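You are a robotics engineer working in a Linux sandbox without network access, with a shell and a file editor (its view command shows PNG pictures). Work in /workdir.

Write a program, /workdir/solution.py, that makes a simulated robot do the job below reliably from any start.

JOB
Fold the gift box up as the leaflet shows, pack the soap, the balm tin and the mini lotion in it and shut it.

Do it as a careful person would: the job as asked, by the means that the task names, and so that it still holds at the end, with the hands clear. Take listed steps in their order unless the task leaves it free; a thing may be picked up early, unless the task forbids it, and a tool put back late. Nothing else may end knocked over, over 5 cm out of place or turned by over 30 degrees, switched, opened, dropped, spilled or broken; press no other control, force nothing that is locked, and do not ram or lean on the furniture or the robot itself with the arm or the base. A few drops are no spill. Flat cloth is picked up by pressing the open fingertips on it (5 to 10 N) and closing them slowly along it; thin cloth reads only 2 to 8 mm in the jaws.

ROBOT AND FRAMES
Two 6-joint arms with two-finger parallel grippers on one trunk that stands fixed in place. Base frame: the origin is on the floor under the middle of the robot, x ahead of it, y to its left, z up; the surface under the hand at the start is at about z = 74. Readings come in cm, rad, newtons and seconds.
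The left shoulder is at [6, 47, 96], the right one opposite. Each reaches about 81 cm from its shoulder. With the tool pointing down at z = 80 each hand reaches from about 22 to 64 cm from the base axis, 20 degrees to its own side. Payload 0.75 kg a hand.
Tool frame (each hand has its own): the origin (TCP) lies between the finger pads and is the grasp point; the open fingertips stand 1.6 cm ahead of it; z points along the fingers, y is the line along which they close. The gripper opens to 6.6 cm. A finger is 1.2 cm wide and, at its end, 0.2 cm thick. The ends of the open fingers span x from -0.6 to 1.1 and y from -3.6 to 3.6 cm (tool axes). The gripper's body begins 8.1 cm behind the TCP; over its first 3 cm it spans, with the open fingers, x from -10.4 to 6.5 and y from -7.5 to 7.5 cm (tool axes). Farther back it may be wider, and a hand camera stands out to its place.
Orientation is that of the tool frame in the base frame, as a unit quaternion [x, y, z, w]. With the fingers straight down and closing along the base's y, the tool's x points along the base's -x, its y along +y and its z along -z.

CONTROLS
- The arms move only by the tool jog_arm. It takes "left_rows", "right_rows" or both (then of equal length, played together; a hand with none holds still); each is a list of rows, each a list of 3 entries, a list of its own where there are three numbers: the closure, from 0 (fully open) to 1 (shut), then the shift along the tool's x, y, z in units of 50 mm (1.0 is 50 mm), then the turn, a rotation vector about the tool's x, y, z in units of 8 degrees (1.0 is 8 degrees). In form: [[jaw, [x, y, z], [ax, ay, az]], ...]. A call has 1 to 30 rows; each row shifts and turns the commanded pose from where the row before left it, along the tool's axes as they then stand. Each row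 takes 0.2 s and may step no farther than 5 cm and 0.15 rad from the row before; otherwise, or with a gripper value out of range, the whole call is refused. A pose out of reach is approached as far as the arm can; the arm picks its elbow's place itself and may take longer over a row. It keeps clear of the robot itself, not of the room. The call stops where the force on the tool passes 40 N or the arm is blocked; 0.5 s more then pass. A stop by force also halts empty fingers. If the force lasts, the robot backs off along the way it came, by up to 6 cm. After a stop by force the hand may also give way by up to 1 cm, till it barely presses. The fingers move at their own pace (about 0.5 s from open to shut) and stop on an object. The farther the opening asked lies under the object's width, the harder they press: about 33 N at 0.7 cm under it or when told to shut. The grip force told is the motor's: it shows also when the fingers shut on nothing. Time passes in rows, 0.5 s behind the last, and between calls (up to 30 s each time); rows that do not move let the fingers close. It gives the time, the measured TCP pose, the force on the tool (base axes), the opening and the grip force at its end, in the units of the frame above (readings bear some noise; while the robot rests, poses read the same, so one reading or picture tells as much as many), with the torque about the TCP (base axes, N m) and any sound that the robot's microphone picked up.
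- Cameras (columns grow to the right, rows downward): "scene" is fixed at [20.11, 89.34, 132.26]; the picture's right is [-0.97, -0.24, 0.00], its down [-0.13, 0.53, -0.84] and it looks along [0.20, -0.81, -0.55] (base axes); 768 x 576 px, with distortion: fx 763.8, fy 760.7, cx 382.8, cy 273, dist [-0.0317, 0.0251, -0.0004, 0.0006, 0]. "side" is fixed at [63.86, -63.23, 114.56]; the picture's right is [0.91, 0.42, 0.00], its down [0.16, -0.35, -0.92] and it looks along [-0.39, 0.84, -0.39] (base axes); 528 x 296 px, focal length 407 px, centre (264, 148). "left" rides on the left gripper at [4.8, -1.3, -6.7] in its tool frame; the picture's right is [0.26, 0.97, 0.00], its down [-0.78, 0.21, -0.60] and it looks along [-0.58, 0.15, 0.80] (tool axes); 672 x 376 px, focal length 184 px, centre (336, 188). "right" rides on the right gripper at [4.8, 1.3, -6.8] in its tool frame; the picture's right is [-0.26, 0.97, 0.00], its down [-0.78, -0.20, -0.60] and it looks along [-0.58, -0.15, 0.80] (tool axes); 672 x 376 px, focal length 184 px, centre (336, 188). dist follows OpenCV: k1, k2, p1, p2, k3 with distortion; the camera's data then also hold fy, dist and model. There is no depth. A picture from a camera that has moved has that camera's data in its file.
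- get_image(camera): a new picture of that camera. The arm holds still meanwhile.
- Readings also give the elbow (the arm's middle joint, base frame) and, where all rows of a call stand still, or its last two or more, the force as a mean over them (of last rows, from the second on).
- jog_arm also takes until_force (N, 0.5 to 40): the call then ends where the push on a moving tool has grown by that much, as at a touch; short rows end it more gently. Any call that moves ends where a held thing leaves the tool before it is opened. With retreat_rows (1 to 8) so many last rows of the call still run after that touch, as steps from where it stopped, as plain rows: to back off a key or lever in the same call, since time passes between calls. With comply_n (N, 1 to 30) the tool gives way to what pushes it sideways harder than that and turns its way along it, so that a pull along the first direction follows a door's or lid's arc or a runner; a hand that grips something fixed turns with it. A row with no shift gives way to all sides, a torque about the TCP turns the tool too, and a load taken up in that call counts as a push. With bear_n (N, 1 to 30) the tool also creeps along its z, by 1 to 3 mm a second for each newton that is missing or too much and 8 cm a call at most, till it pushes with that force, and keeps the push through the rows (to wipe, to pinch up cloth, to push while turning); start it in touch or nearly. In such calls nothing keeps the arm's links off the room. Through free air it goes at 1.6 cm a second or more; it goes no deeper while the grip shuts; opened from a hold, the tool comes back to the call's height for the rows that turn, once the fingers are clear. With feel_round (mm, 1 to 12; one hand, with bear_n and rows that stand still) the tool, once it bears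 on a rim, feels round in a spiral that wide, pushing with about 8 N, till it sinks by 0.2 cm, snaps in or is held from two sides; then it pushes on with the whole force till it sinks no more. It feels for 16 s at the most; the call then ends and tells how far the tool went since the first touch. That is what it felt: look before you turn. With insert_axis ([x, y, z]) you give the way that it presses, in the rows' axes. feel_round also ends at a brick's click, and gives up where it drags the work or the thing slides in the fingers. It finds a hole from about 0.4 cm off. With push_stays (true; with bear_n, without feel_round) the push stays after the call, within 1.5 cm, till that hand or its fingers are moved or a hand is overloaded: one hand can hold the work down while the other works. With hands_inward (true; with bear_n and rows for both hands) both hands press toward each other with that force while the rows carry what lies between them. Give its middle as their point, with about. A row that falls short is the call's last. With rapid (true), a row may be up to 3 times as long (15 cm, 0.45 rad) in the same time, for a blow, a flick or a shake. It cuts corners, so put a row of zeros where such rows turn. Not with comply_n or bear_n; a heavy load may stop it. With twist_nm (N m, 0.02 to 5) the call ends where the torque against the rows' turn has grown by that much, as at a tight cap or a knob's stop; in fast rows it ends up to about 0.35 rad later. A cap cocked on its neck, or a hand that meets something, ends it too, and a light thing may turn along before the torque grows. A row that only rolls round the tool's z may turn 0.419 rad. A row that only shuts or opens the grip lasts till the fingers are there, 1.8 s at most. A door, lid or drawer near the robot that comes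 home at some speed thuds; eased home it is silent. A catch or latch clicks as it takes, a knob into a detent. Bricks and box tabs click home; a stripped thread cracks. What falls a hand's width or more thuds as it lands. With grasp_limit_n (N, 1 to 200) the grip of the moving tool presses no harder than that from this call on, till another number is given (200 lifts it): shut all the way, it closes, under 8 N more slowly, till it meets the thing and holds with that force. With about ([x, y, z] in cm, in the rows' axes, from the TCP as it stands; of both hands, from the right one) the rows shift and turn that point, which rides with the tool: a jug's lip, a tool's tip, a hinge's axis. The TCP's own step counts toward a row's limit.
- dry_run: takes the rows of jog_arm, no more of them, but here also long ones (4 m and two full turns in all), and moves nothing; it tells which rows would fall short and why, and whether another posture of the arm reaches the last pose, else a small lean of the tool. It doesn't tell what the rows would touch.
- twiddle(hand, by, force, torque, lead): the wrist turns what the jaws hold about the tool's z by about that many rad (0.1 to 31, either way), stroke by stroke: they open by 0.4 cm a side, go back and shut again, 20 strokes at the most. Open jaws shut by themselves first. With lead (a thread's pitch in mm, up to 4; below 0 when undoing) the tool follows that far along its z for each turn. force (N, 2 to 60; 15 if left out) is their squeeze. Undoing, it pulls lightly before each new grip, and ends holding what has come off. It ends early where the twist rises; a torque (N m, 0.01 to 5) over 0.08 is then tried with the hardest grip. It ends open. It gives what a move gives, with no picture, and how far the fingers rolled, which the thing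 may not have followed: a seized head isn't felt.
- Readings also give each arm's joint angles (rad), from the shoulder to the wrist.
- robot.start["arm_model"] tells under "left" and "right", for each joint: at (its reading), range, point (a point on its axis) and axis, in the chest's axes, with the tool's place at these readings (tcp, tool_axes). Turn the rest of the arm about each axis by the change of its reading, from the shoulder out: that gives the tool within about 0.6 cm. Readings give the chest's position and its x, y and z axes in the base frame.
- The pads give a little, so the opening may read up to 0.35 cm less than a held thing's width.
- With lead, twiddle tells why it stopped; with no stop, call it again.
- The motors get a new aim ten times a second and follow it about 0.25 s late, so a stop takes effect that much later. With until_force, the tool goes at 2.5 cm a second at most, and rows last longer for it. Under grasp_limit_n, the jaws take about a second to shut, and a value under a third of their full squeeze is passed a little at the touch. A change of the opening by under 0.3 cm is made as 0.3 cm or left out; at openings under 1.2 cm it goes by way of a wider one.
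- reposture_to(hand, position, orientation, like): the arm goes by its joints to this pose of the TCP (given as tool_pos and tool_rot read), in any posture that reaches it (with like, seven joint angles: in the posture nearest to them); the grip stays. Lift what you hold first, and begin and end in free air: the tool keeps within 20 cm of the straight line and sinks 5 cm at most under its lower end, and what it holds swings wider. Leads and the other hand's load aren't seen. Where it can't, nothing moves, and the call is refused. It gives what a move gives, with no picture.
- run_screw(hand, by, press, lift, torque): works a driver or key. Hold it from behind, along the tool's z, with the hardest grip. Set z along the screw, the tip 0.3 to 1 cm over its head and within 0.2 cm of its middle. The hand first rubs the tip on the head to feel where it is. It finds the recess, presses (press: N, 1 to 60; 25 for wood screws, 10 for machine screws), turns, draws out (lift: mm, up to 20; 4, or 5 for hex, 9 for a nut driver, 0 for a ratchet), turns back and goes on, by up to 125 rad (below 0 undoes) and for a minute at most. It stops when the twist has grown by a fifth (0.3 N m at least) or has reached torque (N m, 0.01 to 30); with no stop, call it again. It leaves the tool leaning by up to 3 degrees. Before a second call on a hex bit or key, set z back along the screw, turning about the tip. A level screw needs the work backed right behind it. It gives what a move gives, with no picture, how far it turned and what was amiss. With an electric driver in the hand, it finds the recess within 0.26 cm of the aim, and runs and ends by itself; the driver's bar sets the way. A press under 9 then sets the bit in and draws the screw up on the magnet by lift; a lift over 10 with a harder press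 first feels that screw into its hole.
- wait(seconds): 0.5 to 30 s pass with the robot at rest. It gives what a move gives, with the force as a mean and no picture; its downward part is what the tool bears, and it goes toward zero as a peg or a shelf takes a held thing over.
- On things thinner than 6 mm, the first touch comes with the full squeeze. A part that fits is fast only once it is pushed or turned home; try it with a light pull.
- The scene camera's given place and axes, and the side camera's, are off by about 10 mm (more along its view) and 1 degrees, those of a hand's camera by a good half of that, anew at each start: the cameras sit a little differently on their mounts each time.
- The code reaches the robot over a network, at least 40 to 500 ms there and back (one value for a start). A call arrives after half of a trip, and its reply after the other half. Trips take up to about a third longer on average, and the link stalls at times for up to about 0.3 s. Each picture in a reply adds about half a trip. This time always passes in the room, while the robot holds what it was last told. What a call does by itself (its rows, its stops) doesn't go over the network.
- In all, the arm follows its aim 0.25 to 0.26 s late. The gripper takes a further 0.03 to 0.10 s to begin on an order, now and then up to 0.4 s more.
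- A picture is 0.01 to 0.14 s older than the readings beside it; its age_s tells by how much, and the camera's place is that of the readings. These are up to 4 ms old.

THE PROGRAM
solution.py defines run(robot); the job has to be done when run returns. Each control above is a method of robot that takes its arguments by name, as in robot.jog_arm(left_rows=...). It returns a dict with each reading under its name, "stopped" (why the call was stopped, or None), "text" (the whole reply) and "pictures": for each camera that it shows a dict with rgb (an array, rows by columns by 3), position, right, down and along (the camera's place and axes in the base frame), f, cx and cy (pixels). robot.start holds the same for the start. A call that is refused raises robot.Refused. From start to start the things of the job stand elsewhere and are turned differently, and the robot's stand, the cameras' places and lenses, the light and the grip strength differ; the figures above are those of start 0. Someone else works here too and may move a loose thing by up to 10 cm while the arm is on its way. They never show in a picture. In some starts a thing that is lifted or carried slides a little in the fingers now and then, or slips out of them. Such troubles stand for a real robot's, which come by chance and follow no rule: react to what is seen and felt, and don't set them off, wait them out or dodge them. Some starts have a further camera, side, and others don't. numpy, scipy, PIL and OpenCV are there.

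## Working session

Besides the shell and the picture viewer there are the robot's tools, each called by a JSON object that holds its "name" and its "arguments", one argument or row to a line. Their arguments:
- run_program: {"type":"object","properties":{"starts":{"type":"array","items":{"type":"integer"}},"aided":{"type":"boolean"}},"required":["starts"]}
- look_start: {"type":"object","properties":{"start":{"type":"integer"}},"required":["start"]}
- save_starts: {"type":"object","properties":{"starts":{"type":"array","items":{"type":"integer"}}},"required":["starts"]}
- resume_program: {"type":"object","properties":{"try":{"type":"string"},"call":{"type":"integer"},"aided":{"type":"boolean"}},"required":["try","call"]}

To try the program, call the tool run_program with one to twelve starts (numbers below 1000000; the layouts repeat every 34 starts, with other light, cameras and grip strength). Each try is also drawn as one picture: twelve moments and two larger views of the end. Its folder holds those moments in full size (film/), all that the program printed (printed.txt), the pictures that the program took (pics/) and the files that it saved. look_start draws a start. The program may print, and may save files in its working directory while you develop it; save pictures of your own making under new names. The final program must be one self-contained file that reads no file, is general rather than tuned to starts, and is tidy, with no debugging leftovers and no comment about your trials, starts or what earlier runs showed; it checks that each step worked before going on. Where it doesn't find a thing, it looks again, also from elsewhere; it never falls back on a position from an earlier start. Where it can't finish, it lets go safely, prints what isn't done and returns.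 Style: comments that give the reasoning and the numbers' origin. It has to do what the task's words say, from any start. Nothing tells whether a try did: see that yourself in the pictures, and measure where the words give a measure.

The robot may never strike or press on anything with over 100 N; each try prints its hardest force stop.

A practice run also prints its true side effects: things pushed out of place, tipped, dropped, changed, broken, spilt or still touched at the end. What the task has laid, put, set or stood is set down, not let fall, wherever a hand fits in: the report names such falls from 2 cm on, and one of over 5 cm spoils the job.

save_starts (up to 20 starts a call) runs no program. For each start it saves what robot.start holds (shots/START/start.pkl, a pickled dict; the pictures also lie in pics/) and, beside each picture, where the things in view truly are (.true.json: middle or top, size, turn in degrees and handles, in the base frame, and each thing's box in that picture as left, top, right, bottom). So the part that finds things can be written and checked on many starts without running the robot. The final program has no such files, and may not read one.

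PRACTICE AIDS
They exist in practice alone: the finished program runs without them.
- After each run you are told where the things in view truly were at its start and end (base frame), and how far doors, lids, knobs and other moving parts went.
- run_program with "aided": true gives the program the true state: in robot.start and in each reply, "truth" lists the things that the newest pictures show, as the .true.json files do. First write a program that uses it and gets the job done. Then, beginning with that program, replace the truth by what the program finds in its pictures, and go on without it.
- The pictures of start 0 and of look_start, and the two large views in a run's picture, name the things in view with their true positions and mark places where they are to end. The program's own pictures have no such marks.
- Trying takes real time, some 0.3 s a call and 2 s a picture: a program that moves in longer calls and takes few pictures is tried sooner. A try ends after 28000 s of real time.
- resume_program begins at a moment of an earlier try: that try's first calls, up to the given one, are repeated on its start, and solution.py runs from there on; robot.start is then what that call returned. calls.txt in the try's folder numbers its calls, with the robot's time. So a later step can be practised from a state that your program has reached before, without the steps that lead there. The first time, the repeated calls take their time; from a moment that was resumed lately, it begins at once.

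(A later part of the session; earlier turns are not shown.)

```bash
cd /workdir; cat src/1_base.py; cat src/2_vision.py
```

```text
"""Fold the gift box as its leaflet shows, pack the soap, the tin and the lotion, and shut the lid.

Units are cm, N and degrees; joint angles are in rad. Most moves are given in the box frame: origin on the table
under the middle of the box's floor, X along the front wall away from the robot, Y toward the lid, Z up.

Three facts shape the work:
- The hands are read some degrees off, so both arms are first calibrated against the blank's known outline.
- A crease gives elastically for about 12 degrees and then keeps only 0.55 to 0.6 of the angle it was held at,
  so whatever is to stand square is bent to about 145 degrees and held there for a while.
- The card is light and slides, so one hand holds it while the other folds.
"""
import contextlib
import itertools
import math

import cv2
import numpy as np
from scipy.ndimage import uniform_filter
from scipy.spatial import ConvexHull
from scipy.spatial.transform import Rotation

TABLE = 74.0            # height of the table, from the task
BOARD = TABLE + 0.8     # top of the board that the goods lie on
EX, EY, EZ = np.eye(3)


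class Stuck(Exception):
    """A step can't be done."""


class Bumped(Exception):
    """A move was cut short: by force, by a slip, or at the end of an arm's reach."""


# ---------------------------------------------------------------------------------------------- geometry

def V(*numbers):
    return np.array(numbers, float)


def norm(v):
    return float(np.linalg.norm(v))


def unit(v):
    return np.asarray(v, float) / norm(v)


def cosd(angle):
    return math.cos(math.radians(angle))


def sind(angle):
    return math.sin(math.radians(angle))


def between(low, high):
    """Angles to try for a crease: close enough together for the edge fit to take over."""
    return range(low, high + 1, 4)


def turn(rotvec):
    return cv2.Rodrigues(np.asarray(rotvec, float))[0]


def rot(axis, angle):
    return turn(unit(axis) * math.radians(angle))


def rz(angle):
    return rot(EZ, angle)


def frame(z, x):
    """The tool orientation whose fingers point along z and whose x lies nearest to the given one."""
    z = unit(z)
    x = unit(x - z * (x @ z))
    return np.column_stack([x, np.cross(z, x), z])


def lean(toward_x, toward_y, x=-EY):
    """Fingers down, the wrist leaning by these angles. By default the jaws close along X."""
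    return frame(-V(math.tan(math.radians(toward_x)), math.tan(math.radians(toward_y)), 1), x)


DOWN = frame(-EZ, -EX)      # fingers straight down, jaws along Y
TIP = V(0.25, 0, 1.6)       # middle of the fingertips' edge in the tool frame, from the task
OPEN = 6.6                  # the widest opening


def lowest_tip(R, side=None, opening=0.0):
    """The lower corner of a leaning fingertip, which is 1.2 wide: of the finger on the given side, if open."""
    y = 0 if side is None else np.sign(R[:, 1] @ side) * opening / 2
    return V(TIP[0] + 0.6 * np.clip(-5 * R[2, 0], -1, 1), y, TIP[2])


# -------------------------------------------------------------------------------------------- kinematics
# Lengths and axes are those of robot.start["arm_model"]; of the seven joints that are read, the third is fixed.

SHOULDER = {'left': V(6, 47, 96), 'right': V(6, -47, 96)}
JOINT_SIGNS = {'left': V(-1, 1, 1, -1, 1, -1), 'right': np.ones(6)}
UPPER_ARM, ELBOW_SKEW = math.hypot(30, 6), math.atan2(6, 30)
FOREARM, HAND = 30.0, 19.98
FLANGE = V([0, 0, 1], [0, 1, 0], [-1, 0, 0])


def joints(hand, reply):
    return V(*reply[hand + '_joint angles'])[[0, 1, 3, 4, 5, 6]] * JOINT_SIGNS[hand]


def forward(hand, q):
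    """The TCP's place and orientation, and its Jacobian (shift over turn)."""
    shoulder = turn(EZ * q[0])
    elbow = SHOULDER[hand] + shoulder @ V(math.sin(q[1] + ELBOW_SKEW), 0, math.cos(q[1] + ELBOW_SKEW)) * UPPER_ARM
    fore = shoulder @ turn(EY * (q[1] + q[2] - math.pi / 2))
    wrist = elbow + FOREARM * fore[:, 0]
    rolled = fore @ turn(EX * q[3])
    bent = rolled @ turn(EY * q[4])
    R = bent @ turn(EX * q[5]) @ FLANGE
    p = wrist + HAND * R[:, 2]
    axes = V(EZ, shoulder[:, 1], shoulder[:, 1], fore[:, 0], rolled[:, 1], bent[:, 0])
    points = V(SHOULDER[hand], SHOULDER[hand], elbow, wrist, wrist, wrist)
    return p, R, np.c_[np.cross(axes, p - points), axes].T


def inverse(hand, p, R):
    """The joints for a TCP pose, elbow up and wrist bent down; None if it is out of reach."""
    wrist = p - HAND * R[:, 2] - SHOULDER[hand]
    d = norm(wrist)
    if d > UPPER_ARM + FOREARM - 1e-3:
        return None
    q0 = math.atan2(wrist[1], wrist[0])
    q1 = math.acos(wrist[2] / d) - math.acos((UPPER_ARM**2 + d * d - FOREARM**2) / (2 * UPPER_ARM * d)) - ELBOW_SKEW
    q2 = math.pi - math.acos((UPPER_ARM**2 + FOREARM**2 - d * d) / (2 * UPPER_ARM * FOREARM)) + ELBOW_SKEW
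    M = (turn(EZ * q0) @ turn(EY * (q1 + q2 - math.pi / 2))).T @ R @ FLANGE.T
    return V(q0, q1, q2, math.atan2(M[1, 0], -M[2, 0]), math.acos(np.clip(M[0, 0], -1, 1)),
             math.atan2(M[0, 1], M[0, 2]))


# ---------------------------------------------------------------------------------------------- the card
# Measured on the flat blank, in the box frame. The ears hang on the side walls, the wings and the flap on the lid.

CARD = 0.27                         # thickness
HALF_X, HALF_Y = 8.65, 6.9          # the floor's creases
SIDE, EAR_Y = 4.76, 6.57            # height of a side wall; where its ears hinge
FRONT, TOP = 4.82, 0.68             # height of the front wall; width of its top
BACK, LID, WING_X = 4.81, 12.79, 8.17   # height of the back wall; depth and half width of the lid
SIDES = {'far': 1, 'near': -1}      # the sign of X


def cut_blank():
    """Per panel: its parent, a point of its crease, the axis that it folds up about, and its outline."""
    def both(points):
        return points + [(-x, y) for x, y in points[::-1]]

    panels = {
        'floor': (None, None, None, both([(HALF_X, -HALF_Y), (HALF_X, HALF_Y)])),
        'front_wall': ('floor', -EY * HALF_Y, -EX, both([(8.6, -6.9), (8.6, -11.72)])),
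        'wall_top': ('front_wall', -EY * 11.72, -EX, both([(8.4, -11.72), (8.4, -12.4)])),
        'inner_wall': ('wall_top', -EY * 12.4, -EX, both([(8.35, -12.4), (8.05, -16.9)])),
        'back_wall': ('floor', EY * HALF_Y, EX, both([(8.5, 6.9), (8.5, 11.71)])),
        'lid': ('back_wall', EY * 11.71, EX, both([(WING_X, 11.71), (WING_X, 24.5)])),
        'flap': ('lid', EY * 24.5, EX, both([(7.66, 24.5), (6.46, 28.34)]))}
    for end, s in SIDES.items():
        for name, parent, point, axis, outline in (
                ('side', 'floor', EX * s * HALF_X, -EY * s,
                 [(8.65, -6.57), (13.41, -6.57), (13.41, 6.57), (8.65, 6.57)]),
                ('front_ear', end + '_side', -EY * EAR_Y, -EX,
                 [(8.88, -6.57), (13.2, -6.57), (13.2, -10.7), (12.25, -12.45), (8.88, -12.45)]),
                ('back_ear', end + '_side', EY * EAR_Y, EX,
                 [(8.88, 6.57), (13.2, 6.57), (13.2, 10.2), (12.2, 12.05), (8.88, 12.05)]),
                ('wing', 'lid', EX * s * WING_X, -EY * s,
                 [(8.17, 12.36), (9.3, 12.7), (10.2, 13.55), (11.17, 14.88), (12.1, 16.7), (12.1, 22.27),
                  (8.17, 23.65)])):
            panels[f'{end}_{name}'] = (parent, point, axis, [(s * x, y) for x, y in outline])
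    return {name: (*hinge, np.c_[outline, np.zeros(len(outline))]) for name, (*hinge, outline) in panels.items()}


PANELS = cut_blank()
CREASES = list(PANELS)[1:]


def hangs_on(panel, crease):
    return panel is not None and (panel == crease or hangs_on(PANELS[panel][0], crease))


def edges_of(outline):
    """Start, end and outward normal of each edge of a convex outline."""
    for a, b in zip(outline, np.roll(outline, -1, 0)):
        out = np.cross(unit(b - a), EZ)
        yield a, b, out * np.sign(out @ (a - outline.mean(0)))


FENCES = [V(*[(*out, out @ a) for a, _, out in edges_of(outline)]) for *_, outline in PANELS.values()]


def within(k, points):
    """Which of these points of the flat blank lie on panel k."""
    return (points @ FENCES[k][:, :3].T < FENCES[k][:, 3]).all(1)


def sample_rims():
    """A point every 0.45 cm round each panel: its panel, its place, the edge's direction and outward normal."""
    rows = [(k, *(a + (b - a) * u), *unit(b - a), *out)
            for k, (*_, outline) in enumerate(PANELS.values()) for a, b, out in edges_of(outline)
            for n in [int(norm(b - a) / 0.45)] for u in (np.arange(n) + 0.5) / n]
    rows = V(*rows)
    return rows[:, 0].astype(int), rows[:, 1:4], rows[:, 4:7], rows[:, 7:]


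OWNER, RIM, ALONG, OUTWARD = sample_rims()
IS_CUT = ~np.any([within(k, RIM + 0.03 * OUTWARD) for k in range(len(PANELS))], 0)     # else it is a crease
MOVES_WITH = np.array([[hangs_on(panel, crease) for crease in CREASES] for panel in PANELS])[OWNER]


def fold_up(origin, B, angles):
    """Per panel the rotation and shift that take the flat blank's middle plane into the base frame."""
    poses = {'floor': (B, origin + B[:, 2] * CARD / 2)}
    for name, angle in zip(CREASES, angles):
        parent, point, axis, _ = PANELS[name]
        R, t = poses[parent]
        Q = rot(axis, angle)
        poses[name] = (R @ Q, t + R @ (point - Q @ point))
    return poses


def slabs(poses):
    """The corners of both faces of each panel."""
    return [np.r_[PANELS[name][3] - EZ * CARD / 2, PANELS[name][3] + EZ * CARD / 2] @ R.T + t
            for name, (R, t) in poses.items()]


# -------------------------------------------------------------------------------------------- seeing the card

def camera(picture):
    """A picture with its camera's place p, its axes R, and the colour measures that tell card from the rest."""
    u, _, v = np.linalg.svd(np.column_stack([picture['right'], picture['down'], picture['along']]))
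    r, g, b = np.moveaxis(picture['rgb'].astype(np.float32), -1, 0)
    # The card's redness is 0.3 or more in any light; table, board and cut edges stay under 0.15.
    return dict(picture, p=V(*picture['position']), R=u @ v, tone=np.dstack([r - g, (r - g) / (r + g + b + 12), g]))


def project(cam, points):
    d = (points - cam['p']) @ cam['R']
    z = np.maximum(d[..., 2], 0.3)
    x, y = d[..., 0] / z, d[..., 1] / z
    if 'dist' in cam:
        k1, k2, p1, p2, k3 = cam['dist']
        r = np.minimum(x * x + y * y, 1)
        g = 1 + k1 * r + k2 * r**2 + k3 * r**3
        x, y = x * g + 2 * p1 * x * y + p2 * (r + 2 * x * x), y * g + p1 * (r + 2 * y * y) + 2 * p2 * x * y
    return np.stack([cam['cx'] + cam['f'] * x, cam['cy'] + cam.get('fy', cam['f']) * y], -1)


def top_view(cam, image, centre, span, step):
    """The image as seen from straight above on the level plane through centre, and each cell's place."""
    ticks = np.arange(-int(span / step), int(span / step) + 1) * step
    x, y = np.meshgrid(ticks, ticks)
    cells = centre + np.dstack([x, y, 0 * x])
    return cv2.remap(image, project(cam, cells).astype(np.float32), None, cv2.INTER_LINEAR), cells


def is_red(tone):
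    return tone[..., 1] > 0.2


def is_backdrop(tone):
    """Neither card nor the robot, which is dark and may hide card."""
    return (tone[..., 1] < 0.12) & (tone[..., 2] > 45)


def is_table(tone):
    return (tone[..., 1] < -0.015) & (tone[..., 2] > 45)


def fill(mask, corners):
    cv2.fillConvexPoly(mask, cv2.convexHull((corners.clip(-8e3, 8e3) * 4).astype(np.int32)), 1, shift=2)


def silhouette(cam, poses):
    mask = np.zeros(cam['rgb'].shape[:2], np.uint8)
    for corners in slabs(poses):
        if ((corners - cam['p']) @ cam['R'][:, 2]).min() < 1:       # keep what lies before the lens
            corners = np.linspace(corners, np.roll(corners, -1, 0), 12).reshape(-1, 3)
            corners = corners[(corners - cam['p']) @ cam['R'][:, 2] > 1]
        if len(corners) > 2:
            fill(mask, project(cam, corners))
    return mask


def unhidden(cam, poses, points):
    """Which points have no card before them; the last 0.4 cm are their own panel."""
    clear = np.ones(len(points), bool)
    for k, (R, t) in enumerate(poses.values()):
        eye = (cam['p'] - t) @ R
        rays = (points - cam['p']) @ R
        share = -eye[2] / (rays[:, 2] + 1e-9)
        before = (share > 0) & ((1 - share) * np.linalg.norm(rays, axis=1) > 0.4)
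        clear &= ~(before & within(k, eye + rays * share[:, None]))
    return clear


def expected_edges(cam, poses, clearance):
    """The rim points that should show: as the border of the red, or as a brown cut edge with red on both sides.

    Gives their indices, places, pixels, the outward normals in the picture, and which are of the second kind.
    """
    Rs, shifts = (V(*part)[OWNER] for part in zip(*poses.values()))
    rim, along, outward = (np.einsum('nij,nj->ni', Rs, v) for v in (RIM, ALONG, OUTWARD))
    points = rim + shifts
    uv = project(cam, points)
    normal = (project(cam, points + 0.05 * along) - uv)[:, ::-1] * (1, -1)
    normal /= np.linalg.norm(normal, axis=1, keepdims=True) + 1e-9

    def across(shift):
        return ((project(cam, points + shift) - uv) * normal).sum(1)

    normal *= np.sign(across(0.05 * outward))[:, None]
    face, to_eye = Rs[:, :, 2] * CARD / 2, cam['p'] - points
    half_width = across(face)
    mask = silhouette(cam, poses)
    size = np.array(mask.shape[::-1])

    def covered(pixels):
        at = np.rint(uv + normal * (np.abs(half_width) + abs(pixels))[:, None] * np.sign(pixels)).astype(int)
        return mask[tuple(at.clip(0, size - 1).T[::-1])] > 0

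    in_view = (-to_eye @ cam['R'][:, 2] > 3) & (uv > 5).all(1) & (uv < size - 6).all(1)
    border = in_view & ~(covered(2.2) | covered(4) | covered(max(4, clearance)))
    line = (in_view & IS_CUT & ((outward * to_eye).sum(1) > 0) & (np.abs(half_width) > 0.45)
            & covered(3) & covered(-3) & unhidden(cam, poses, points))
    # At a cut edge the red ends with the face that is in sight, at a crease with the outer one.
    side = np.where(IS_CUT, np.sign((face * to_eye).sum(1)), np.sign(half_width)) * border
    i = np.flatnonzero(border | line)
    points = (points + face * side[:, None])[i]
    return i, points, project(cam, points), normal[i], line[i]


def across_edges(cam, uv, normal, steps):
    """The picture's tone at these steps along each normal."""
    at = (uv[:, None] + steps[None, :, None] * normal[:, None]).astype(np.float32)
    return cv2.remap(cam['tone'], at, None, cv2.INTER_LINEAR, borderMode=cv2.BORDER_REPLICATE)


def find_edges(cam, uv, normal, line, reach):
    """Search the picture along each normal: how many pixels off the edge truly lies, and whether it was found."""
    steps = np.arange(-reach - 3, reach + 4.0)
    tone = across_edges(cam, uv, normal, steps)
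    excess, red = tone[..., 0], tone[..., 1]
    step = (excess[:, 2:-4] - excess[:, 4:-2]) / 6 * (
        is_red(tone[:, :-6]) & is_backdrop(tone[:, 6:]) & (red[:, 5:-1] < 0.14))
    dip = (np.minimum(red[:, :-6], red[:, 6:]) - red[:, 3:-3]) / 0.07 * (is_red(tone[:, :-6]) & is_red(tone[:, 6:]))
    strength = np.where(line[:, None], dip, step) * np.exp(-0.5 * (steps[3:-3] / reach) ** 2)
< truncated lines 354-482 >
...              (R, t), (_, point, axis, _) = poses[crease], PANELS[crease]
                J[:, self.FOLD + k] = MOVES_WITH[i, k] * np.radians(np.cross(points - t - R @ point, slope) @ R @ axis)
            J, step, noise = J[:, free], np.zeros(len(free)), max(0.5, reach / 4)
            for _ in range(5):                  # least squares, with outliers weighted down
                weight = 1 / (1 + ((off - J @ step) / (1.5 * noise)) ** 2) / (2 * noise) ** 2
                H = J.T @ (J * weight[:, None]) + prior
                step = np.linalg.solve(H, J.T @ (weight * off) - prior @ (x - self.x)[free])
            x[free] += step
        agree = np.abs(off - J @ step) < 1
        borne_out, belied = evidence(self.corrected(cam, x)[0], self.poses(x))
        least_share, most_belied = (0.45, 0.7) if rough else (0.6, 0.35)
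        if agree.sum() < 40 or agree.mean() < least_share or belied > most_belied * borne_out:
            return False
        self.x = x
        self.P[np.ix_(free, free)] = np.linalg.inv(H)
        return True

    def misfit(self, cam, x):
        """A point for each edge point that is belied, and for each 0.5 square cm of red or table out of place.

        Those borne out count for less, since one edge of the picture may bear out several of the model.
        """
        poses, tone = self.poses(x), cam['tone']
        wrong = np.where(silhouette(cam, poses), is_table(tone), is_red(tone) & (tone[..., 0] > 12)).sum()
        borne_out, belied = evidence(cam, poses)
        return belied - 0.3 * borne_out + wrong * (norm(self.box()[0] - cam['p']) / cam['f']) ** 2 / 0.5

    def sweep(self, cams, creases, choices):
        """Set a crease, or several that go together, to the choice of angles that explains the pictures best."""
        creases, x = np.atleast_1d(creases), self.x.copy()
        k = [self.FOLD + CREASES.index(crease) for crease in creases]
        costs = [sum(self.misfit(cam, x) for cam in cams) + 0.05 * norm(x[k] - self.x[k]) for x[k] in choices]
        for crease, angle in zip(creases, np.atleast_1d(choices[np.argmin(costs)])):
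            self.folded(crease, angle, 4)

    def explain(self, cams, doubts, wide):
        """Fit the model to all pictures, with the doubtful creases looked for over their spans.

        Rough rounds come first: a crease is judged well only once the box itself is in place. Creases that go
        together change the whole shape, so they are chosen from the outset.
        """
        x, P = self.x.copy(), self.P.copy()
        shapes = {creases: choices for creases, choices in doubts.items() if isinstance(creases, tuple)}
        for rough, sought in ((True, shapes), (True, doubts), (False, doubts)):
            self.P, fitted = P.copy(), False
            for creases, choices in sought.items():
                self.sweep(cams, creases, choices)
            for cam in cams:
                fitted |= self.fit(cam, self.WIDE[1:] if wide and not fitted else self.NEAR, rough)
            wide &= not fitted
        if not fitted:
            self.x, self.P = x, P
        return fitted

    def find_box(self, cam, span, swing):
        """Slide and turn the card's outline over the red on the table, this far from where it is thought to be."""
        step, middle = 0.5, V(*self.box()[0][:2], TABLE + CARD)
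        tone, cells = top_view(cam, cam['tone'], middle, span + 30, step)
        votes = is_red(tone).astype(np.float32) - is_backdrop(tone)
        x, best = self.x.copy(), (0.4, None, None)      # 0.4: the least share of the outline that has to show
        for yaw in self.yaw + np.arange(-swing, swing, 3):
            x[self.BOX + 5] = math.radians(yaw)
            shape = np.zeros((161, 161), np.uint8)
            for corners in slabs(self.poses(x)):
                rays = corners - cam['p']
                shadow = cam['p'] + rays * (middle[2] - cam['p'][2]) / rays[:, 2:]
                fill(shape, (shadow - middle)[:, :2] / step + 80)
            kernel = (2.0 * shape - cv2.dilate(shape, np.ones((7, 7)))) / shape.sum()
            score = cv2.filter2D(votes, -1, kernel, borderType=cv2.BORDER_CONSTANT)
            score[np.abs(cells - middle).max(-1) > span] = 0
            if score.max() > best[0]:
                best = score.max(), cells.reshape(-1, 3)[score.argmax()], yaw
        if best[1] is not None:
            self.put(*best[1:])
            self.moved(3, 6)
        return best[1] is not None


# ------------------------------------------------------------------------------------------- seeing the goods
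# Per thing: length, width and height, and a drawing of its top as layers (from, to, width, colour) along its
# length. A layer without width is a disc.

GOODS = {
    'soap': ((7.5, 4.8, 2.2), [(-3.65, 3.65, 4.6, (178, 142, 150)), (-2.75, 2.75, 3.35, (207, 199, 175))]),
    'tin': ((4.9, 4.9, 2.0), [(0, 2.35, 0, (150, 152, 135)), (0, 1.87, 0, (58, 86, 65))]),
    'lotion': ((10.1, 3.8, 2.2), [(-4.95, 3, 3.6, (195, 120, 62)), (3, 5, 3.4, (214, 202, 177)),
                                  (-3.85, 2.3, 2.7, (216, 206, 182)), (-0.8, 0, 1.4, (217, 168, 120))])}
SYMMETRY = {'lotion': 360, 'tin': 1, 'soap': 180}       # degrees after which the top looks the same


def tints(rgb):
    """Brightness and two hues as logarithms, so that light and colour cast only add a constant."""
    r, g, b = np.moveaxis(np.log(rgb.astype(np.float32) + 12), -1, 0)
    return np.dstack([(r + g + b) / 3, 2 * (r - g), 2 * (b - g)])


def drawing(name, yaw, step):
    """The top's tints, slightly blurred as a camera shows them, and weights that cover the top alone."""
    size, layers = GOODS[name]
    n = int(0.56 * size[0] / step)
    x, y = np.meshgrid(*[np.arange(-3 * n - 1, 3 * n + 2) * step / 3] * 2)
    u, v = x * cosd(yaw) + y * sind(yaw), y * cosd(yaw) - x * sind(yaw)
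    rgba = np.zeros((*x.shape, 4), np.float32)
    for a, b, width, colour in layers:
        rgba[(u > a) & (u < b) & (abs(v) < width / 2) if width else np.hypot(u, v) < b] = (*colour, 1)
    rgba = cv2.resize(rgba, (2 * n + 1, 2 * n + 1), interpolation=cv2.INTER_AREA)
    soft, top = cv2.GaussianBlur(rgba, (0, 0), 0.14 / step), (rgba[..., 3] > 0.6).astype(np.float32)
    return tints(soft[..., :3] / np.maximum(soft[..., 3:], 0.01)), top / top.sum()


def match(cam, name, centre, span, step, yaws):
    """The best correlation of the drawing with the picture, less tolls for the wrong hue and for what is hidden.

    Gives the score, the place and the yaw. What is nearly black is a finger, or lies outside the picture.
    """
    blur = 0.08 * cam['f'] / norm(centre - cam['p'])        # the drawings leave out print finer than 2 mm
    rgb, cells = top_view(cam, cv2.GaussianBlur(cam['rgb'], (0, 0), blur), centre, span + 6, step)
    shown = cv2.erode((rgb.max(2) > 42).astype(np.float32), np.ones((2 * int(0.3 / step) + 1,) * 2))
    seen, best = np.moveaxis(tints(rgb), -1, 0) * shown, (-9, centre, 0)
    for yaw in yaws:
        drawn, weights = drawing(name, yaw, step)
        drawn = np.moveaxis(drawn, -1, 0)
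        share = np.maximum(cv2.filter2D(shown, -1, weights), 0.01)

        def mean(image, pattern=1):
            return cv2.filter2D(image, -1, weights * pattern) / share

        level, due = V(*map(mean, seen)), V(*(mean(shown, tint) for tint in drawn))
        contrast = np.maximum(mean((seen**2).sum(0)) - (level**2).sum(0), 0)
        own = np.maximum(mean(shown, (drawn**2).sum(0)) - (due**2).sum(0), 1e-3)
        shared = sum(map(mean, seen, drawn)) - (level * due).sum(0)
        score = shared / np.sqrt(own * (contrast + 0.05 * own)) - 0.4 * ((level - due)[1:] ** 2).sum(0)
        score -= 0.5 * (1 - share)
        score[(np.abs(cells - centre).max(-1) > span) | (share < 0.6)] = -9
        if score.max() > best[0]:
            best = score.max(), cells.reshape(-1, 3)[score.argmax()], yaw
    return best


def find_good(cam, name, around, span, least=0.55):
    """The point under a thing's middle and its heading, if it lies within span of a point at that height; else None.

    A top in full view scores about 0.8, one in the hand's shadow 0.5 or more, anything else under 0.5.
    """
    height = EZ * GOODS[name][0][2]
    _, top, yaw = match(cam, name, around + height, span, 0.3, range(0, SYMMETRY[name], 10))
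    score, top, yaw = match(cam, name, top, 0.6, 0.1, yaw + np.arange(-7.5, 8, 1.5))
    return (top - height, yaw) if score > least else None


def find_lying(cam, name, around, span):
    """The same for a thing that may lie on the board, the table or the box's floor: the colour round it tells."""
    found = (find_good(cam, name, V(*around[:2], BOARD), span) or find_good(cam, name, V(*around[:2], TABLE), span))
    if found:
        (length, width, _), (under, yaw) = GOODS[name][0], found
        tone, cells = top_view(cam, cam['tone'], V(*under[:2], TABLE), 8, 0.25)
        gap = (np.abs((cells - under) @ rz(yaw))[..., :2] - (length / 2, width / 2)).max(-1)
        tone = tone[(gap > 0.5) & (gap < 2)]
        red, table, other = is_red(tone).sum(), is_table(tone).sum(), is_backdrop(tone).sum()
        z = TABLE + CARD if red > other else TABLE if table > 0.55 * other else BOARD
        found = find_good(cam, name, V(*under[:2], z), 2) or found
    return found


# A thing that has slipped out of the hand may lie on any face, or aslant. It is then known by its colours alone.
BACKDROPS = V((112, 131, 111), (170, 145, 105), (150, 50, 42))      # table, board and card in the drawings' light
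ROUNDNESS = {'soap': (12, 12), 'tin': (2, 12), 'lotion': (6, 5)}    # of outline and edge: 2 is round, more is square


def skin(name):
    """A thing as a rounded block, in small facets: their middles, and their normals times their areas."""
    half, (plan, edge) = V(*GOODS[name][0]) / 2, ROUNDNESS[name]
    ticks = np.linspace(-1, 1, 7)
    points = V(*(p for p in itertools.product(ticks, ticks, ticks[::2]) if np.abs(p).max() == 1))
    size = np.linalg.norm(np.c_[np.linalg.norm(points[:, :2], plan, axis=1), points[:, 2]], edge, axis=1)
    hull = ConvexHull(points / size[:, None] * half)
    a, b, c = hull.points[hull.simplices.T]
    return (a + b + c) / 3, hull.equations[:, :3] * np.linalg.norm(np.cross(b - a, c - a), axis=1)[:, None] / 2


def others_in_view(cams, name, around):
    """Points round each of the other things that lie label up near by."""
    for other in GOODS.keys() - {name}:
        if found := next(filter(None, (find_lying(cam, other, around, 15) for cam in cams[::2])), None):
            yield found[0] + EZ * GOODS[other][0][2] / 2 + 1.12 * skin(other)[0] @ rz(found[1]).T


def votes(cam, name, poses, others, points):
    """What a picture says of each point: 1 for the thing's hues, less than 0 for others, 0 if it may be hidden."""
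    backdrops, own = tints(BACKDROPS[None])[0], tints(V(*(layer[3] for layer in GOODS[name][1]))[None])[0]
    seen, table = tints(cv2.GaussianBlur(cam['rgb'], (0, 0), 0.7)), is_table(cam['tone'])
    if table.sum() > 2000:      # the table's known colour takes out the light and the colour cast
        seen += backdrops[0] - np.median(seen[table], 0)
    seen[..., 1] = np.maximum(seen[..., 1], own[:, 1].min() if name == 'tin' else -9)       # a deeper green is green
    near, other = (np.min([np.linalg.norm((seen - tint)[..., 1:], axis=2) for tint in palette], 0)
                   for palette in (own, backdrops))
    other[cv2.erode(silhouette(cam, poses), np.ones((5, 5))) > 0] = 1       # before the card, little is mistaken
    # The tin mirrors what is round it, so a foreign hue tells less against it.
    vote = np.clip((np.minimum(other, 0.4) - near) / 0.1, -0.5 if name == 'tin' else -2, 1).astype(np.float32)
    redness = cam['tone'][..., 1]
    vote[(seen[..., 0] < backdrops[0, 0] - 0.6) & (redness > -0.08) & (redness < 0.2)] = 0      # the robot
    taken = np.zeros(vote.shape, np.uint8)
    for hull in others:
        fill(taken, project(cam, hull))
    _, patch, stats, _ = cv2.connectedComponentsWithStats((vote > 0).astype(np.uint8))
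    too_wide = stats[:, cv2.CC_STAT_AREA] > (12 * cam['f'] / norm(points.mean((0, 1)) - cam['p'])) ** 2
    vote[(vote > 0) & (too_wide[patch] | (taken > 0))] = 0      # the room's floor and the labels are much like the tin
    said = cv2.remap(vote, project(cam, points).astype(np.float32), None, cv2.INTER_LINEAR)
    return said * unhidden(cam, poses, points.reshape(-1, 3)).reshape(said.shape)


def find_body(cams, name, poses, around, span, level=False):
    """The pose in which a thing's outlines take in most votes: their mean, its middle, and its axes, longest first.

    The best of many random poses are varied ever more finely. If level, it lies flat at around's height.
    The mean is 0.55 to 0.95 where the thing is and under 0.35 elsewhere; for the tin, 0.25 to 0.85 and under 0.1.
    """
    (facets, normals), (length, _, height), step = skin(name), GOODS[name][0], 0.25
    ticks = np.arange(-span - length / 2, span + length / 2, step)
    heights = around[2] + np.arange(-0.5, 2.8, step) if level else TABLE + np.arange(-0.5, 11, step)
    cells = np.stack(np.meshgrid(around[0] + ticks, around[1] + ticks, heights, indexing='ij'), -1)
    others = [] if level else list(others_in_view(cams, name, around))
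    said = np.stack([votes(cam, name, poses, others, cells.reshape(len(ticks), -1, 3)) for cam in cams], -1)
    said = said.reshape(*cells.shape[:3], -1)
    said[[0, -1]] = said[:, [0, -1]] = said[:, :, [0, -1]] = -2
    said[cells[..., 0] > 58] = -2           # at the end of the reach the leaflet's white passes for a label
    sights, rng = V(*(unit(cam['p'] - around) for cam in cams)), np.random.default_rng(0)
    shift, spin = (V(1, 1, 0), EZ) if level else np.ones((2, 3))
    likely = np.maximum(uniform_filter(said.mean(-1), 6), 0).ravel() ** 4 + 1e-12
    middles = cells.reshape(-1, 3)[rng.choice(len(likely), 4000, p=likely / likely.sum())]
    middles = middles * shift + (around + EZ * height / 2) * (1 - shift)
    axes = Rotation.from_rotvec(rng.normal(0, 1.5, middles.shape) * spin)
    for spread in 0.8 ** np.arange(14):
        Rs = axes.as_matrix()
        at = np.rint((middles[:, None] + facets @ Rs.swapaxes(1, 2) - cells[0, 0, 0]) / step).astype(int)
        areas = np.maximum(normals @ (sights @ Rs).swapaxes(1, 2), 0)
        scores = (said[tuple(np.moveaxis(at.clip(0, np.subtract(cells.shape[:3], 1)), -1, 0))] * areas).sum((1, 2))
        best = np.argsort(-scores + 1e3 * (middles[:, 2] > TABLE + 6.5))[:100]      # nothing holds it higher up
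        body = scores[best[0]] / areas[best[0]].sum(), middles[best[0]], Rs[best[0]]
        kin = np.repeat(best, 12)
        noise = rng.normal(0, spread, (2, len(kin), 3)) * (np.arange(len(kin)) % 12 > 0)[:, None]
        middles, axes = middles[kin] + 0.7 * shift * noise[0], Rotation.from_rotvec(0.3 * spin * noise[1]) * axes[kin]
    return body
```

```bash
cd /workdir; python3 dev/q/show.py runs/115_start1004/ex395.pkl runs/115_start1004/ex412.pkl; sed -n 120,255p src/2_vision.py
```

```text
runs/115_start1004/ex395.pkl True {'back_wall': 87, 'lid': 92, 'flap': 88} {'back_wall': (86, 87.5), 'lid': (80, 92.9), 'flap': (89, 86.7)}
runs/115_start1004/ex412.pkl True {'back_wall': 87, 'lid': 92, 'flap': 88} {'back_wall': (91, 87.7), 'lid': (82, 94.0), 'flap': (89, 85.7)}
    dip = (np.minimum(red[:, :-6], red[:, 6:]) - red[:, 3:-3]) / 0.07 * (is_red(tone[:, :-6]) & is_red(tone[:, 6:]))
    strength = np.where(line[:, None], dip, step) * np.exp(-0.5 * (steps[3:-3] / reach) ** 2)
    best, row = strength.argmax(1), np.arange(len(uv))[:, None]
    window = best[:, None] + np.arange(7)
    excess, red = excess[row, window], red[row, window]
    fall = np.maximum(excess[:, :-1] - excess[:, 1:], 0)
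    depth = np.maximum(red[:, [0, 6]].min(1, keepdims=True) - red, 0)
    fine = np.where(line, depth @ np.arange(-3, 4) / (depth.sum(1) + 1e-6),
                    fall @ np.arange(-2.5, 3) / (fall.sum(1) + 1e-6))
    return steps[best + 3] + fine, strength.max(1) > 1


def evidence(cam, poses):
    """How many of the expected edge points the picture bears out, and how many it belies with even red or table."""
    _, _, uv, normal, line = expected_edges(cam, poses, 3)
    if not len(uv):
        return 0, 0
    found, tone = find_edges(cam, uv, normal, line, 3)[1], across_edges(cam, uv, normal, np.arange(-3, 4.0))
    return found.sum(), (~found & (is_red(tone).all(1) | is_table(tone).all(1))).sum()


class World:
    """A Kalman estimate of all that the pictures tell, as one vector x with covariance P.

    Per arm: 6 joint offsets, a shift, and 6 errors of the camera's mount. Then the scene camera's 6 errors, the
    box (place, tilt, heading), the angles of the 14 creases, and 6 errors of the present picture alone.
    """
    AT = {'left': 0, 'right': 15, 'scene': 30}
    BOX, FOLD, OWN = 36, 42, 56
    NEAR, WIDE = (14, 9, 6, 4, 3, 2), (50, 36, 24, 16, 10, 6, 4, 3, 2)      # pixels searched, round by round

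    def __init__(self, start):
        self.mount = {}
        for hand in SHOULDER:
            cam = camera(start['pictures'][hand])
            p, R, _ = forward(hand, joints(hand, start))
            self.mount[hand] = (cam['p'] - p) @ R, R.T @ cam['R']
        self.forget()

    def forget(self):
        # Spreads as the task gives them: a hand is 2 to 6 degrees off, the scene camera 1 cm and 1 degree, a
        # hand's camera half of that.
        arm = np.r_[np.radians([1.5, 1.2, 1.5, 3.5, 2, 2.5]), 0.25, 0.25, 0.4, [0.45] * 3, [0.009] * 3]
        spread = np.r_[arm, arm, [1.2] * 3, [0.015] * 3, 3, 3, 0.02, 0.001, 0.001, 0.1, [0.1] * 14, [1] * 6]
        self.x, self.P = np.zeros(len(spread)), np.diag(spread**2)
        self.put((42, 10, TABLE), 0)        # the middle of the reach, where the search begins
        self.calibrating = True

    def box(self, x=None):
        """The box frame's origin and axes."""
        b = (self.x if x is None else x)[self.BOX:self.FOLD]
        return b[:3].copy(), turn((b[3], b[4], 0)) @ turn(EZ * b[5])

    @property
    def yaw(self):
        return math.degrees(self.x[self.BOX + 5])

    def poses(self, x):
        return fold_up(*self.box(x), x[self.FOLD:self.OWN])

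    def angle(self, crease):
        return self.x[self.FOLD + CREASES.index(crease)]

    def doubt(self, first, spreads):
        for i, spread in enumerate(spreads, first):
            self.P[i, :] = self.P[:, i] = 0
            self.P[i, i] = spread**2

    def folded(self, crease, angle, spread):
        self.x[self.FOLD + CREASES.index(crease)] = angle
        self.doubt(self.FOLD + CREASES.index(crease), [spread])

    def put(self, origin, yaw, tilt=0):
        self.x[self.BOX:self.FOLD] = *origin, *np.radians([tilt * cosd(yaw), tilt * sind(yaw), yaw])

    def moved(self, cm, degrees, held=False):
        """A box in a pinch may stand 3 mm and 2 degrees off what is meant; a free one lies flat."""
        if not held:
            self.put((*self.box()[0][:2], TABLE), self.yaw)
        self.doubt(self.BOX, (cm, cm, *((0.25, 0.03, 0.03) if held else (0.02, 0.001, 0.001)), math.radians(degrees)))

    def corrected(self, cam, x):
        """The camera where x puts it, and how its place and turn depend on x."""
        name = cam['name']
        i = self.AT[name]
        A = np.zeros((6, len(x)))
        A[:, self.OWN:] = np.eye(6)
        if name == 'scene':
            p, R = cam['told'][0] + x[i:i + 3], turn(x[i + 3:i + 6]) @ cam['told'][1]
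            A[:, i:i + 6] = np.eye(6)
        else:
            tcp, tool, J = forward(name, cam['told'] + x[i:i + 6])
            offset, axes = self.mount[name]
            lever = tool @ (offset + x[i + 9:i + 12])
            p, R = tcp + x[i + 6:i + 9] + lever, tool @ turn(x[i + 12:i + 15]) @ axes
            J[:3] += np.cross(J[3:].T, lever).T
            A[:, i:i + 6], A[:3, i + 6:i + 9], A[:3, i + 9:i + 12], A[3:, i + 12:i + 15] = J, np.eye(3), tool, tool
        return dict(cam, p=p + x[self.OWN:self.OWN + 3], R=turn(x[self.OWN + 3:]) @ R), A

    def view(self, name, reply):
        cam = camera(reply['pictures'][name])
        told = cam['p'], cam['R']
        if name != 'scene':         # a hand camera's place stands for the joint readings of that moment
            offset, axes = self.mount[name]
            tool = cam['R'] @ axes.T
            told = inverse(name, cam['p'] - tool @ offset, tool)
        self.x[self.OWN:] = 0
        return self.corrected(dict(cam, name=name, told=told), self.x)[0]

    def fit(self, cam, reaches=NEAR, rough=False):
        """Pull the model's edges onto the picture's. Nothing is changed unless they then agree."""
        self.x[self.OWN:] = 0
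        self.doubt(self.OWN, np.repeat([0.07, 0.002], 3) * (0.3 if cam['name'] == 'scene' else 1))
        free = np.arange(0 if self.calibrating else self.BOX, len(self.x))
        prior, x = np.linalg.inv(self.P[np.ix_(free, free)]), self.x.copy()
        for reach in reaches:
            cam, A = self.corrected(cam, x)
            poses = self.poses(x)
            i, points, uv, normal, line = expected_edges(cam, poses, 0.6 * reach)
            if len(i) < 20:
                return False
            off, found = find_edges(cam, uv, normal, line, reach)
            found &= ~line | (reach < 10)       # thin lines are too alike for a wide search
            if found.sum() < 20:
                return False
            i, points, uv, normal, off = (a[found] for a in (i, points, uv, normal, off))
            slope = np.stack([((project(cam, points + 0.01 * e) - uv) * normal).sum(1) / 0.01 for e in np.eye(3)], 1)
            J = -np.c_[slope, np.cross(points - cam['p'], slope)] @ A
            J[:, self.BOX:self.FOLD] = np.c_[slope, np.cross(points - self.box(x)[0], slope)]
            for k, crease in enumerate(CREASES):
                (R, t), (_, point, axis, _) = poses[crease], PANELS[crease]
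                J[:, self.FOLD + k] = MOVES_WITH[i, k] * np.radians(np.cross(points - t - R @ point, slope) @ R @ axis)
            J, step, noise = J[:, free], np.zeros(len(free)), max(0.5, reach / 4)
            for _ in range(5):                  # least squares, with outliers weighted down
                weight = 1 / (1 + ((off - J @ step) / (1.5 * noise)) ** 2) / (2 * noise) ** 2
                H = J.T @ (J * weight[:, None]) + prior
```

```bash
cd /workdir; cat src/3_moving.py
```

```text
# ------------------------------------------------------------------------------------------------ moving

class Arm:
    """Turns true poses and wished-for forces into rows for jog_arm.

    The joints are springs with friction. Each is commanded beyond its goal: by its sag, by its friction in the
    direction it last moved, by what it missed at its last rest in free air, and by the twist that makes the force.
    """
    FRICTION = V(0.0028, 0.013, 0.007, 0.0045, 0.003, 0.0055)       # rad, from the lag of the joint readings
    STIFFNESS = V(88, 250, 220, 50, 80, 15)                         # N m per rad, from their lag under load
    SHOULDER_END = 1.21                                             # rad, just short of the second joint's range

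    def __init__(self, hand, reply, world):
        self.hand, self.world = hand, world
        self.tip, self.missed = TIP, np.zeros(6)
        self.read(reply)
        self.opening = min(self.width, OPEN)
        self.restart(self.q + self.sag(self.q))

    def read(self, reply):
        self.q, self.width = joints(self.hand, reply), reply[self.hand + '_gripper_width']
        self.posture = reply[self.hand + '_joint angles']

    def restart(self, command, play=0):
        """Drop what is queued and go on from where the arm is, with this as the robot's present command."""
        self.rows, self.play, self.force = [], play + np.zeros(6), np.zeros(3)
        self.meant, self.command, self.sent = self.q, command, command

    def sag(self, q):
        """Gravity's share of the lag; at the shoulder it grows as the upper arm leans out."""
        return self.missed + V(0, -0.0062 - 0.028 * math.sin(q[1] + ELBOW_SKEW), -0.0065, 0, -0.003, 0)

    def errors(self):
        i = World.AT[self.hand]
        return self.world.x[i:i + 6], self.world.x[i + 6:i + 9]

    def pose(self, q):
        """The TCP's true place and orientation at these joint readings."""
        offsets, shift = self.errors()
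        p, R, _ = forward(self.hand, q + offsets)
        return p + shift, R

    def solve(self, point, R, tip=TIP):
        offsets, shift = self.errors()
        q = inverse(self.hand, point - R @ tip - shift, R)
        if q is None:
            raise Bumped(f'the {self.hand} hand falls short')
        return q - offsets

    def reaches(self, point, R):
        """With room to spare to the ends of the joints' ranges, and with the wrist not straight."""
        try:
            q = self.solve(point, R)
        except Bumped:
            return False
        return q[1] < 1.18 and q[2] < 2.85 and 0.3 < q[4] < 2.05 and abs(q[[3, 5]]).max() < 2.8

    def aim(self, q):
        """Queue the rows to the joints q, each with the command that it leaves."""
        self.play = np.clip(self.play + (q - self.meant) / 0.002, -1, 1)
        _, R, J = forward(self.hand, q)
        free = q + self.sag(q) + self.FRICTION * self.play
        twist = J.T @ np.r_[self.force, np.cross(R @ self.tip, self.force)] / 100 / self.STIFFNESS
        if twist[1] > 0:        # far out, the arm presses only as hard as the shoulder's range allows
            twist *= np.clip((self.SHOULDER_END - free[1]) / twist[1], 0, 1)
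        for n in itertools.count(1):
            commands = np.linspace(self.command, free + twist, n + 1)
            poses = [forward(self.hand, command) for command in commands]
            steps = V(*[((p1 - p0) @ R0, Rotation.from_matrix(R0.T @ R1).as_rotvec())
                        for (p0, R0, _), (p1, R1, _) in zip(poses, poses[1:])])
            if (np.linalg.norm(steps, axis=2) < (4.9, 0.148)).all():        # a row's limits are 5 cm and 0.15 rad
                break
        self.meant, self.command = q, commands[-1]
        self.rows += [([self.closure(), (shift / 5).tolist(), (np.degrees(w) / 8).tolist()], command)
                      for (shift, w), command in zip(steps, commands[1:])]

    def closure(self):
        return float(np.clip(1 - self.opening / OPEN, 0, 1))

    def take(self, n):
        """The next n rows off the queue, filled up with rows that stand still."""
        rows = []
        for row, self.sent in self.rows[:n]:
            rows.append(row)
        del self.rows[:n]
        return rows + (n - len(rows)) * [[self.closure(), [0, 0, 0], [0, 0, 0]]]

    def line(self, point, R, tip, force, opening=None, n=None, step=2.5):
        """Straight to the point, with the orientation, the force and the opening blended along the way."""
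        p, R0 = self.pose(self.meant)
        start, force0, opening0, self.tip = p + R0 @ tip, self.force, self.opening, tip
        w = Rotation.from_matrix(R0.T @ R).as_rotvec()
        n = n or max(1, math.ceil(max(norm(point - start) / step, norm(w) / 0.13, norm(force - force0) / 5)))
        for u in np.arange(1, n + 1) / n:
            self.force = force0 + (force - force0) * u
            self.opening = opening0 if opening is None else opening0 + (opening - opening0) * u
            self.aim(self.solve(start + (point - start) * u, R0 @ turn(w * u), tip))

    def travel(self, point, R, tip=TIP, opening=None, pace=1):
        """By the joints, so that the wrist never winds up, but not sinking under the straight line."""
        q0, q1 = self.meant, self.solve(point, R, tip)
        p, R0 = self.pose(q0)
        start, self.tip, self.force = p + R0 @ tip, tip, np.zeros(3)
        self.opening = self.opening if opening is None else opening
        n = int(max(norm(point - start) / 4, abs(q1 - q0).max() / 0.14) / pace) + 1
        for u in np.arange(1, n + 1) / n:
            q = q0 + (q1 - q0) * u
            p, R = self.pose(q)
            sunk = (start + (point - start) * u - p - R @ tip)[2]
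            q[1] -= max(sunk, 0) / norm((p - SHOULDER[self.hand])[:2])
            self.aim(q)

    def settle(self):
        """At rest in free air, what is left of the error is taken off all later commands."""
        if norm(self.pose(self.q)[0] - self.pose(self.meant)[0]) > 2.2:     # more than sag and friction explain
            raise Bumped(f'the {self.hand} hand is held up')
        self.missed += (self.meant - self.q) * np.where(abs(self.play) > 0.9, 1, 0.5)


class Hands:
    """Both arms and the cameras. Points, orientations and forces are in the box frame (origin, axes B)."""

    def __init__(self, robot):
        self.robot, self.world = robot, World(robot.start)
        self.left, self.right = self.arms = [Arm(hand, robot.start, self.world) for hand in SHOULDER]
        self.origin, self.B = self.world.box()
        self.cameras = ['scene', 'left']        # those that the box is followed with
        self.pinching = None        # the arm that has the box by a wall
        self.doubts = {}            # the creases being worked, each with the angles that it may stand at
        self.clicks = 0             # of tabs going home, as heard so far
        self.last_known = {}        # per thing, where it was last seen or held

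    def base(self, point):
        return self.origin + self.B @ point

    def local(self, point):
        return (point - self.origin) @ self.B

    def at(self, arm, tip=None, measured=False):
        """Where a point of the tool is meant to be once the queued rows have run, or where it is now."""
        p, R = arm.pose(arm.q if measured else arm.meant)
        return self.local(p + R @ (arm.tip if tip is None else tip))

    def attitude(self, arm):
        return self.B.T @ arm.pose(arm.meant)[1]

    def to(self, arm, point=None, R=None, tip=None, force=(0, 0, 0), **how):
        """Queue a straight move; what is left out stays as it is, but for the force."""
        tip = arm.tip if tip is None else tip
        arm.line(self.base(self.at(arm, tip) if point is None else point),
                 self.B @ (self.attitude(arm) if R is None else R), tip, self.B @ force, **how)

    def go(self, settle=False, **options):
        """Play the queued rows of both arms together."""
        moving = [arm for arm in self.arms if arm.rows]
        while any(arm.rows for arm in moving):
            n = min(30, max(len(arm.rows) for arm in moving))
            reply = self.robot.jog_arm(**{arm.hand + '_rows': arm.take(n) for arm in moving}, **options)
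            self.clicks += reply['text'].count('click')
            for arm in self.arms:
                arm.read(reply)
                if reply['stopped']:        # the robot then takes the measured poses of both arms as its commands
                    arm.restart(arm.q)
            if reply['stopped'] or 'out of reach' in reply['text']:
                raise Bumped(reply['stopped'] or 'out of reach')
        for arm in moving * settle:
            arm.settle()

    def up(self, arm, z=9):
        """Queue a lift to the height z, drawing in if need be. A push is eased off first, or it drags the card."""
        if arm.force.any():
            self.to(arm, tip=TIP)
            self.to(arm, self.at(arm) + EZ * 0.4, n=2)
        point, R = self.at(arm, TIP), self.B @ self.attitude(arm)
        if point[2] < z:
            point[2] = z
            wrist = self.base(point) - R @ (TIP + HAND * EZ) - SHOULDER[arm.hand]
            spare = math.sqrt(59**2 - wrist[2]**2) - norm(wrist[:2])        # the arm is 60.6 long up to the wrist
            self.to(arm, point + min(spare, 0) * unit(wrist * (1, 1, 0)) @ self.B, tip=TIP)

    def over(self, arm, point, R, tip=TIP, opening=None, z=9):
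        """Go to a point from above, by way of the height z; the last 1.5 cm with the error just measured."""
        self.up(arm, z)
        x, y, _ = self.at(arm, TIP)
        if arm is self.left and x * point[0] < -9 and min(y, point[1]) < 4:
            arm.travel(self.base((0, 6, z)), self.B @ R, tip, opening)      # round the right hand
        arm.travel(self.base((*point[:2], max(z, point[2] + 1.5))), self.B @ R, tip, opening)
        for above in (1.5, 0):
            self.to(arm, point + EZ * above)
            self.go(settle=True)

    def hold(self, arm, x, y, R, force):
        """Press the card on the table with the shut fingers, unless they do so already."""
        if not arm.force.any() or norm(self.at(arm)[:2] - (x, y)) > 1.5:
            self.over(arm, (x, y, 1.1), R, lowest_tip(R), 0)
            self.to(arm, (x, y, CARD), force=-EZ * force)
            self.go()

    def release(self, arm, opening=2.6, z=9, back=5):
        """Queue: open the fingers a little and draw them out along their own length."""
        self.to(arm, opening=max(opening, arm.opening), n=3)
        self.to(arm, self.at(arm) - back * self.attitude(arm)[:, 2])
        self.up(arm, z)
        if arm is self.pinching:
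            self.pinching = None
            self.world.moved(1, 3)
            self.origin, self.B = self.world.box()

    def park(self, arm, z=12):
        """Up and aside, out of the other hand's way and the scene camera's view of the box."""
        self.up(arm, z)
        arm.travel(V(32, 40 if arm is self.left else -22, 98), DOWN)
        self.go(settle=True)

    def rebase(self, arm):
        """Rows only add to the robot's command, which is unknown at first and after a stop: give it a whole pose."""
        arm.missed = np.zeros(6)
        command = arm.q + arm.sag(arm.q) + arm.FRICTION * arm.play
        p, R, _ = forward(arm.hand, command)
        with contextlib.suppress(self.robot.Refused):       # then the readings are all there is to go by
            arm.read(self.robot.reposture_to(hand=arm.hand, position=p.tolist(), like=list(arm.posture),
                                             orientation=Rotation.from_matrix(R).as_quat().tolist()))
        arm.restart(command, arm.play)

    def let_go(self):
        """After a mishap the hands open and leave: the higher one first, while the other keeps the card down."""
        for arm in self.arms:
            arm.restart(arm.sent)
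        for arm in sorted(self.arms, key=lambda arm: -self.at(arm, TIP)[2]):
            z = 20 if arm is self.left else 12
            for _ in range(3):
                try:
                    self.to(arm, opening=min(arm.width + 1.5, OPEN), n=3)
                    self.go(grasp_limit_n=200)
                    self.release(arm, z=z, back=5 * (self.at(arm)[2] < z))
                    self.go()
                    self.rebase(arm)
                    break
                except Bumped:
                    arm.restart(arm.sent)

    # ---------------------------------------------------------------------------------------------- looking

    def picture(self, name):
        return self.world.view(name, self.robot.get_image(camera=name))

    def overlook(self, x=0):
        """The left hand high over the box, from where it sees all of it."""
        self.up(self.left, 22)
        self.left.travel(self.origin + rz(self.world.yaw) @ V(x, 12, 25), rz(self.world.yaw) @ lean(0, 22), TIP, OPEN)
        self.go(settle=True)

    def glance(self, cm, degrees, doubts, lost=False):
        """Fit the model to new pictures, given how far the box may have moved. Tells whether they fitted."""
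        world, cams = self.world, [self.picture(name) for name in self.cameras]
        if self.at(self.left)[2] > 20:      # the better view comes first: from there the hand sees all of the box
            cams.reverse()
        world.moved(cm, degrees, held=self.pinching is not None)
        fitted = world.explain(cams, doubts, lost and any(world.find_box(cam, 15, 45) for cam in cams) or cm > 1)
        if fitted:
            self.origin, self.B = world.box()
        return fitted

    def look(self, cm=0.5, degrees=2, **rests):
        """See how the box stands; rests are the angles to try for further creases than those being worked.

        If nothing fits, an arm may hide it. Else someone has moved it: the hands clear the view and it is searched for.
        """
        doubts, busy = {**rests, **self.doubts}, [arm for arm in self.arms if arm.force.any() or arm is self.pinching]
        if self.glance(cm, degrees, doubts):
            return
        if self.left not in busy:
            self.overlook(-3)
            if self.glance(cm, degrees, doubts):
                return
        for aside in (0, -8, 6):
            self.let_go()
            self.park(self.right)
            self.overlook(aside)
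            if self.glance(cm, degrees, doubts, lost=True):
                if busy:
                    raise Bumped('the hands had to let go')
                return
        raise Stuck('the box is not to be seen')

    # Fingertip places, leans and headings that spread over the postures used later, clear of all that is on the table.
    SURVEY = {
        'left': [(40, 20, 90, 0, 0, 180), (44, 16, 82, 10, 25, 270), (32, 14, 84, -7, 36, 270),
                 (34, 20, 81, 0, 30, 180), (38, 30, 84, 0, 20, 90), (48, 18, 84, -15, -10, 20),
                 (42, 32, 82, 15, -10, 90), (48, 24, 82, -20, 0, 180)],
        'right': [(36, 0, 90, 0, -15, 180), (40, 8, 82, -25, -30, 200), (38, 10, 82, -15, -42, 270),
                  (42, 6, 86, -5, -40, 270), (30, 4, 81, 12, -25, 270), (36, 6, 84, -15, -25, 100),
                  (40, 4, 84, -30, -10, 180), (32, 8, 82, 0, -35, 180)]}

    def calibrate(self, arm):
        """Look at the flat blank from each survey pose, and tell whether most of the pictures fitted."""
        good = 0
        for x, y, z, lean_x, lean_y, heading in self.SURVEY[arm.hand]:
            arm.travel(V(x, y, z), lean(lean_x, lean_y, rz(heading) @ EX), TIP, OPEN)
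            self.go(settle=True)
            good += self.world.fit(self.picture(arm.hand), World.WIDE[0 if good < 3 else 3:])
        self.park(arm)
        return good >= 6

    def sight_blank(self, arm, y):
        """A first fit, by the scene camera or, since an arm may stand in its way, by a hand from over the table."""
        self.world.forget()
        if arm:
            arm.travel(V(36, y, 101), lean(-12, 0, -EX), TIP, OPEN)
            self.go(settle=True)
        cam = self.picture(arm.hand if arm else 'scene')
        seen = self.world.find_box(cam, 35, 180) and self.world.fit(cam, World.WIDE[1:])
        self.origin, self.B = self.world.box()
        if arm:
            self.park(arm)
        return seen

    def survey(self):
        """Find the blank and learn the errors of arms and cameras; anew if it hasn't lain still meanwhile."""
        world = self.world
        for arm in (self.right, self.left):
            self.rebase(arm)
            self.park(arm)
        for eye in ((None, 0), (self.left, 14), (self.right, 0), (self.left, 26), (None, 0)):
            if self.sight_blank(*eye) and all(self.calibrate(arm) for arm in self.arms):
                if not world.fit(self.picture('scene'), World.WIDE[2:] if eye[0] else World.NEAR):
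                    if not eye[0]:
                        continue
                    self.cameras = ['right', 'left']        # the scene camera sees too little of the box
                world.calibrating = False
                self.origin, self.B = world.box()
                return
        raise Stuck('the blank is not to be seen')
```

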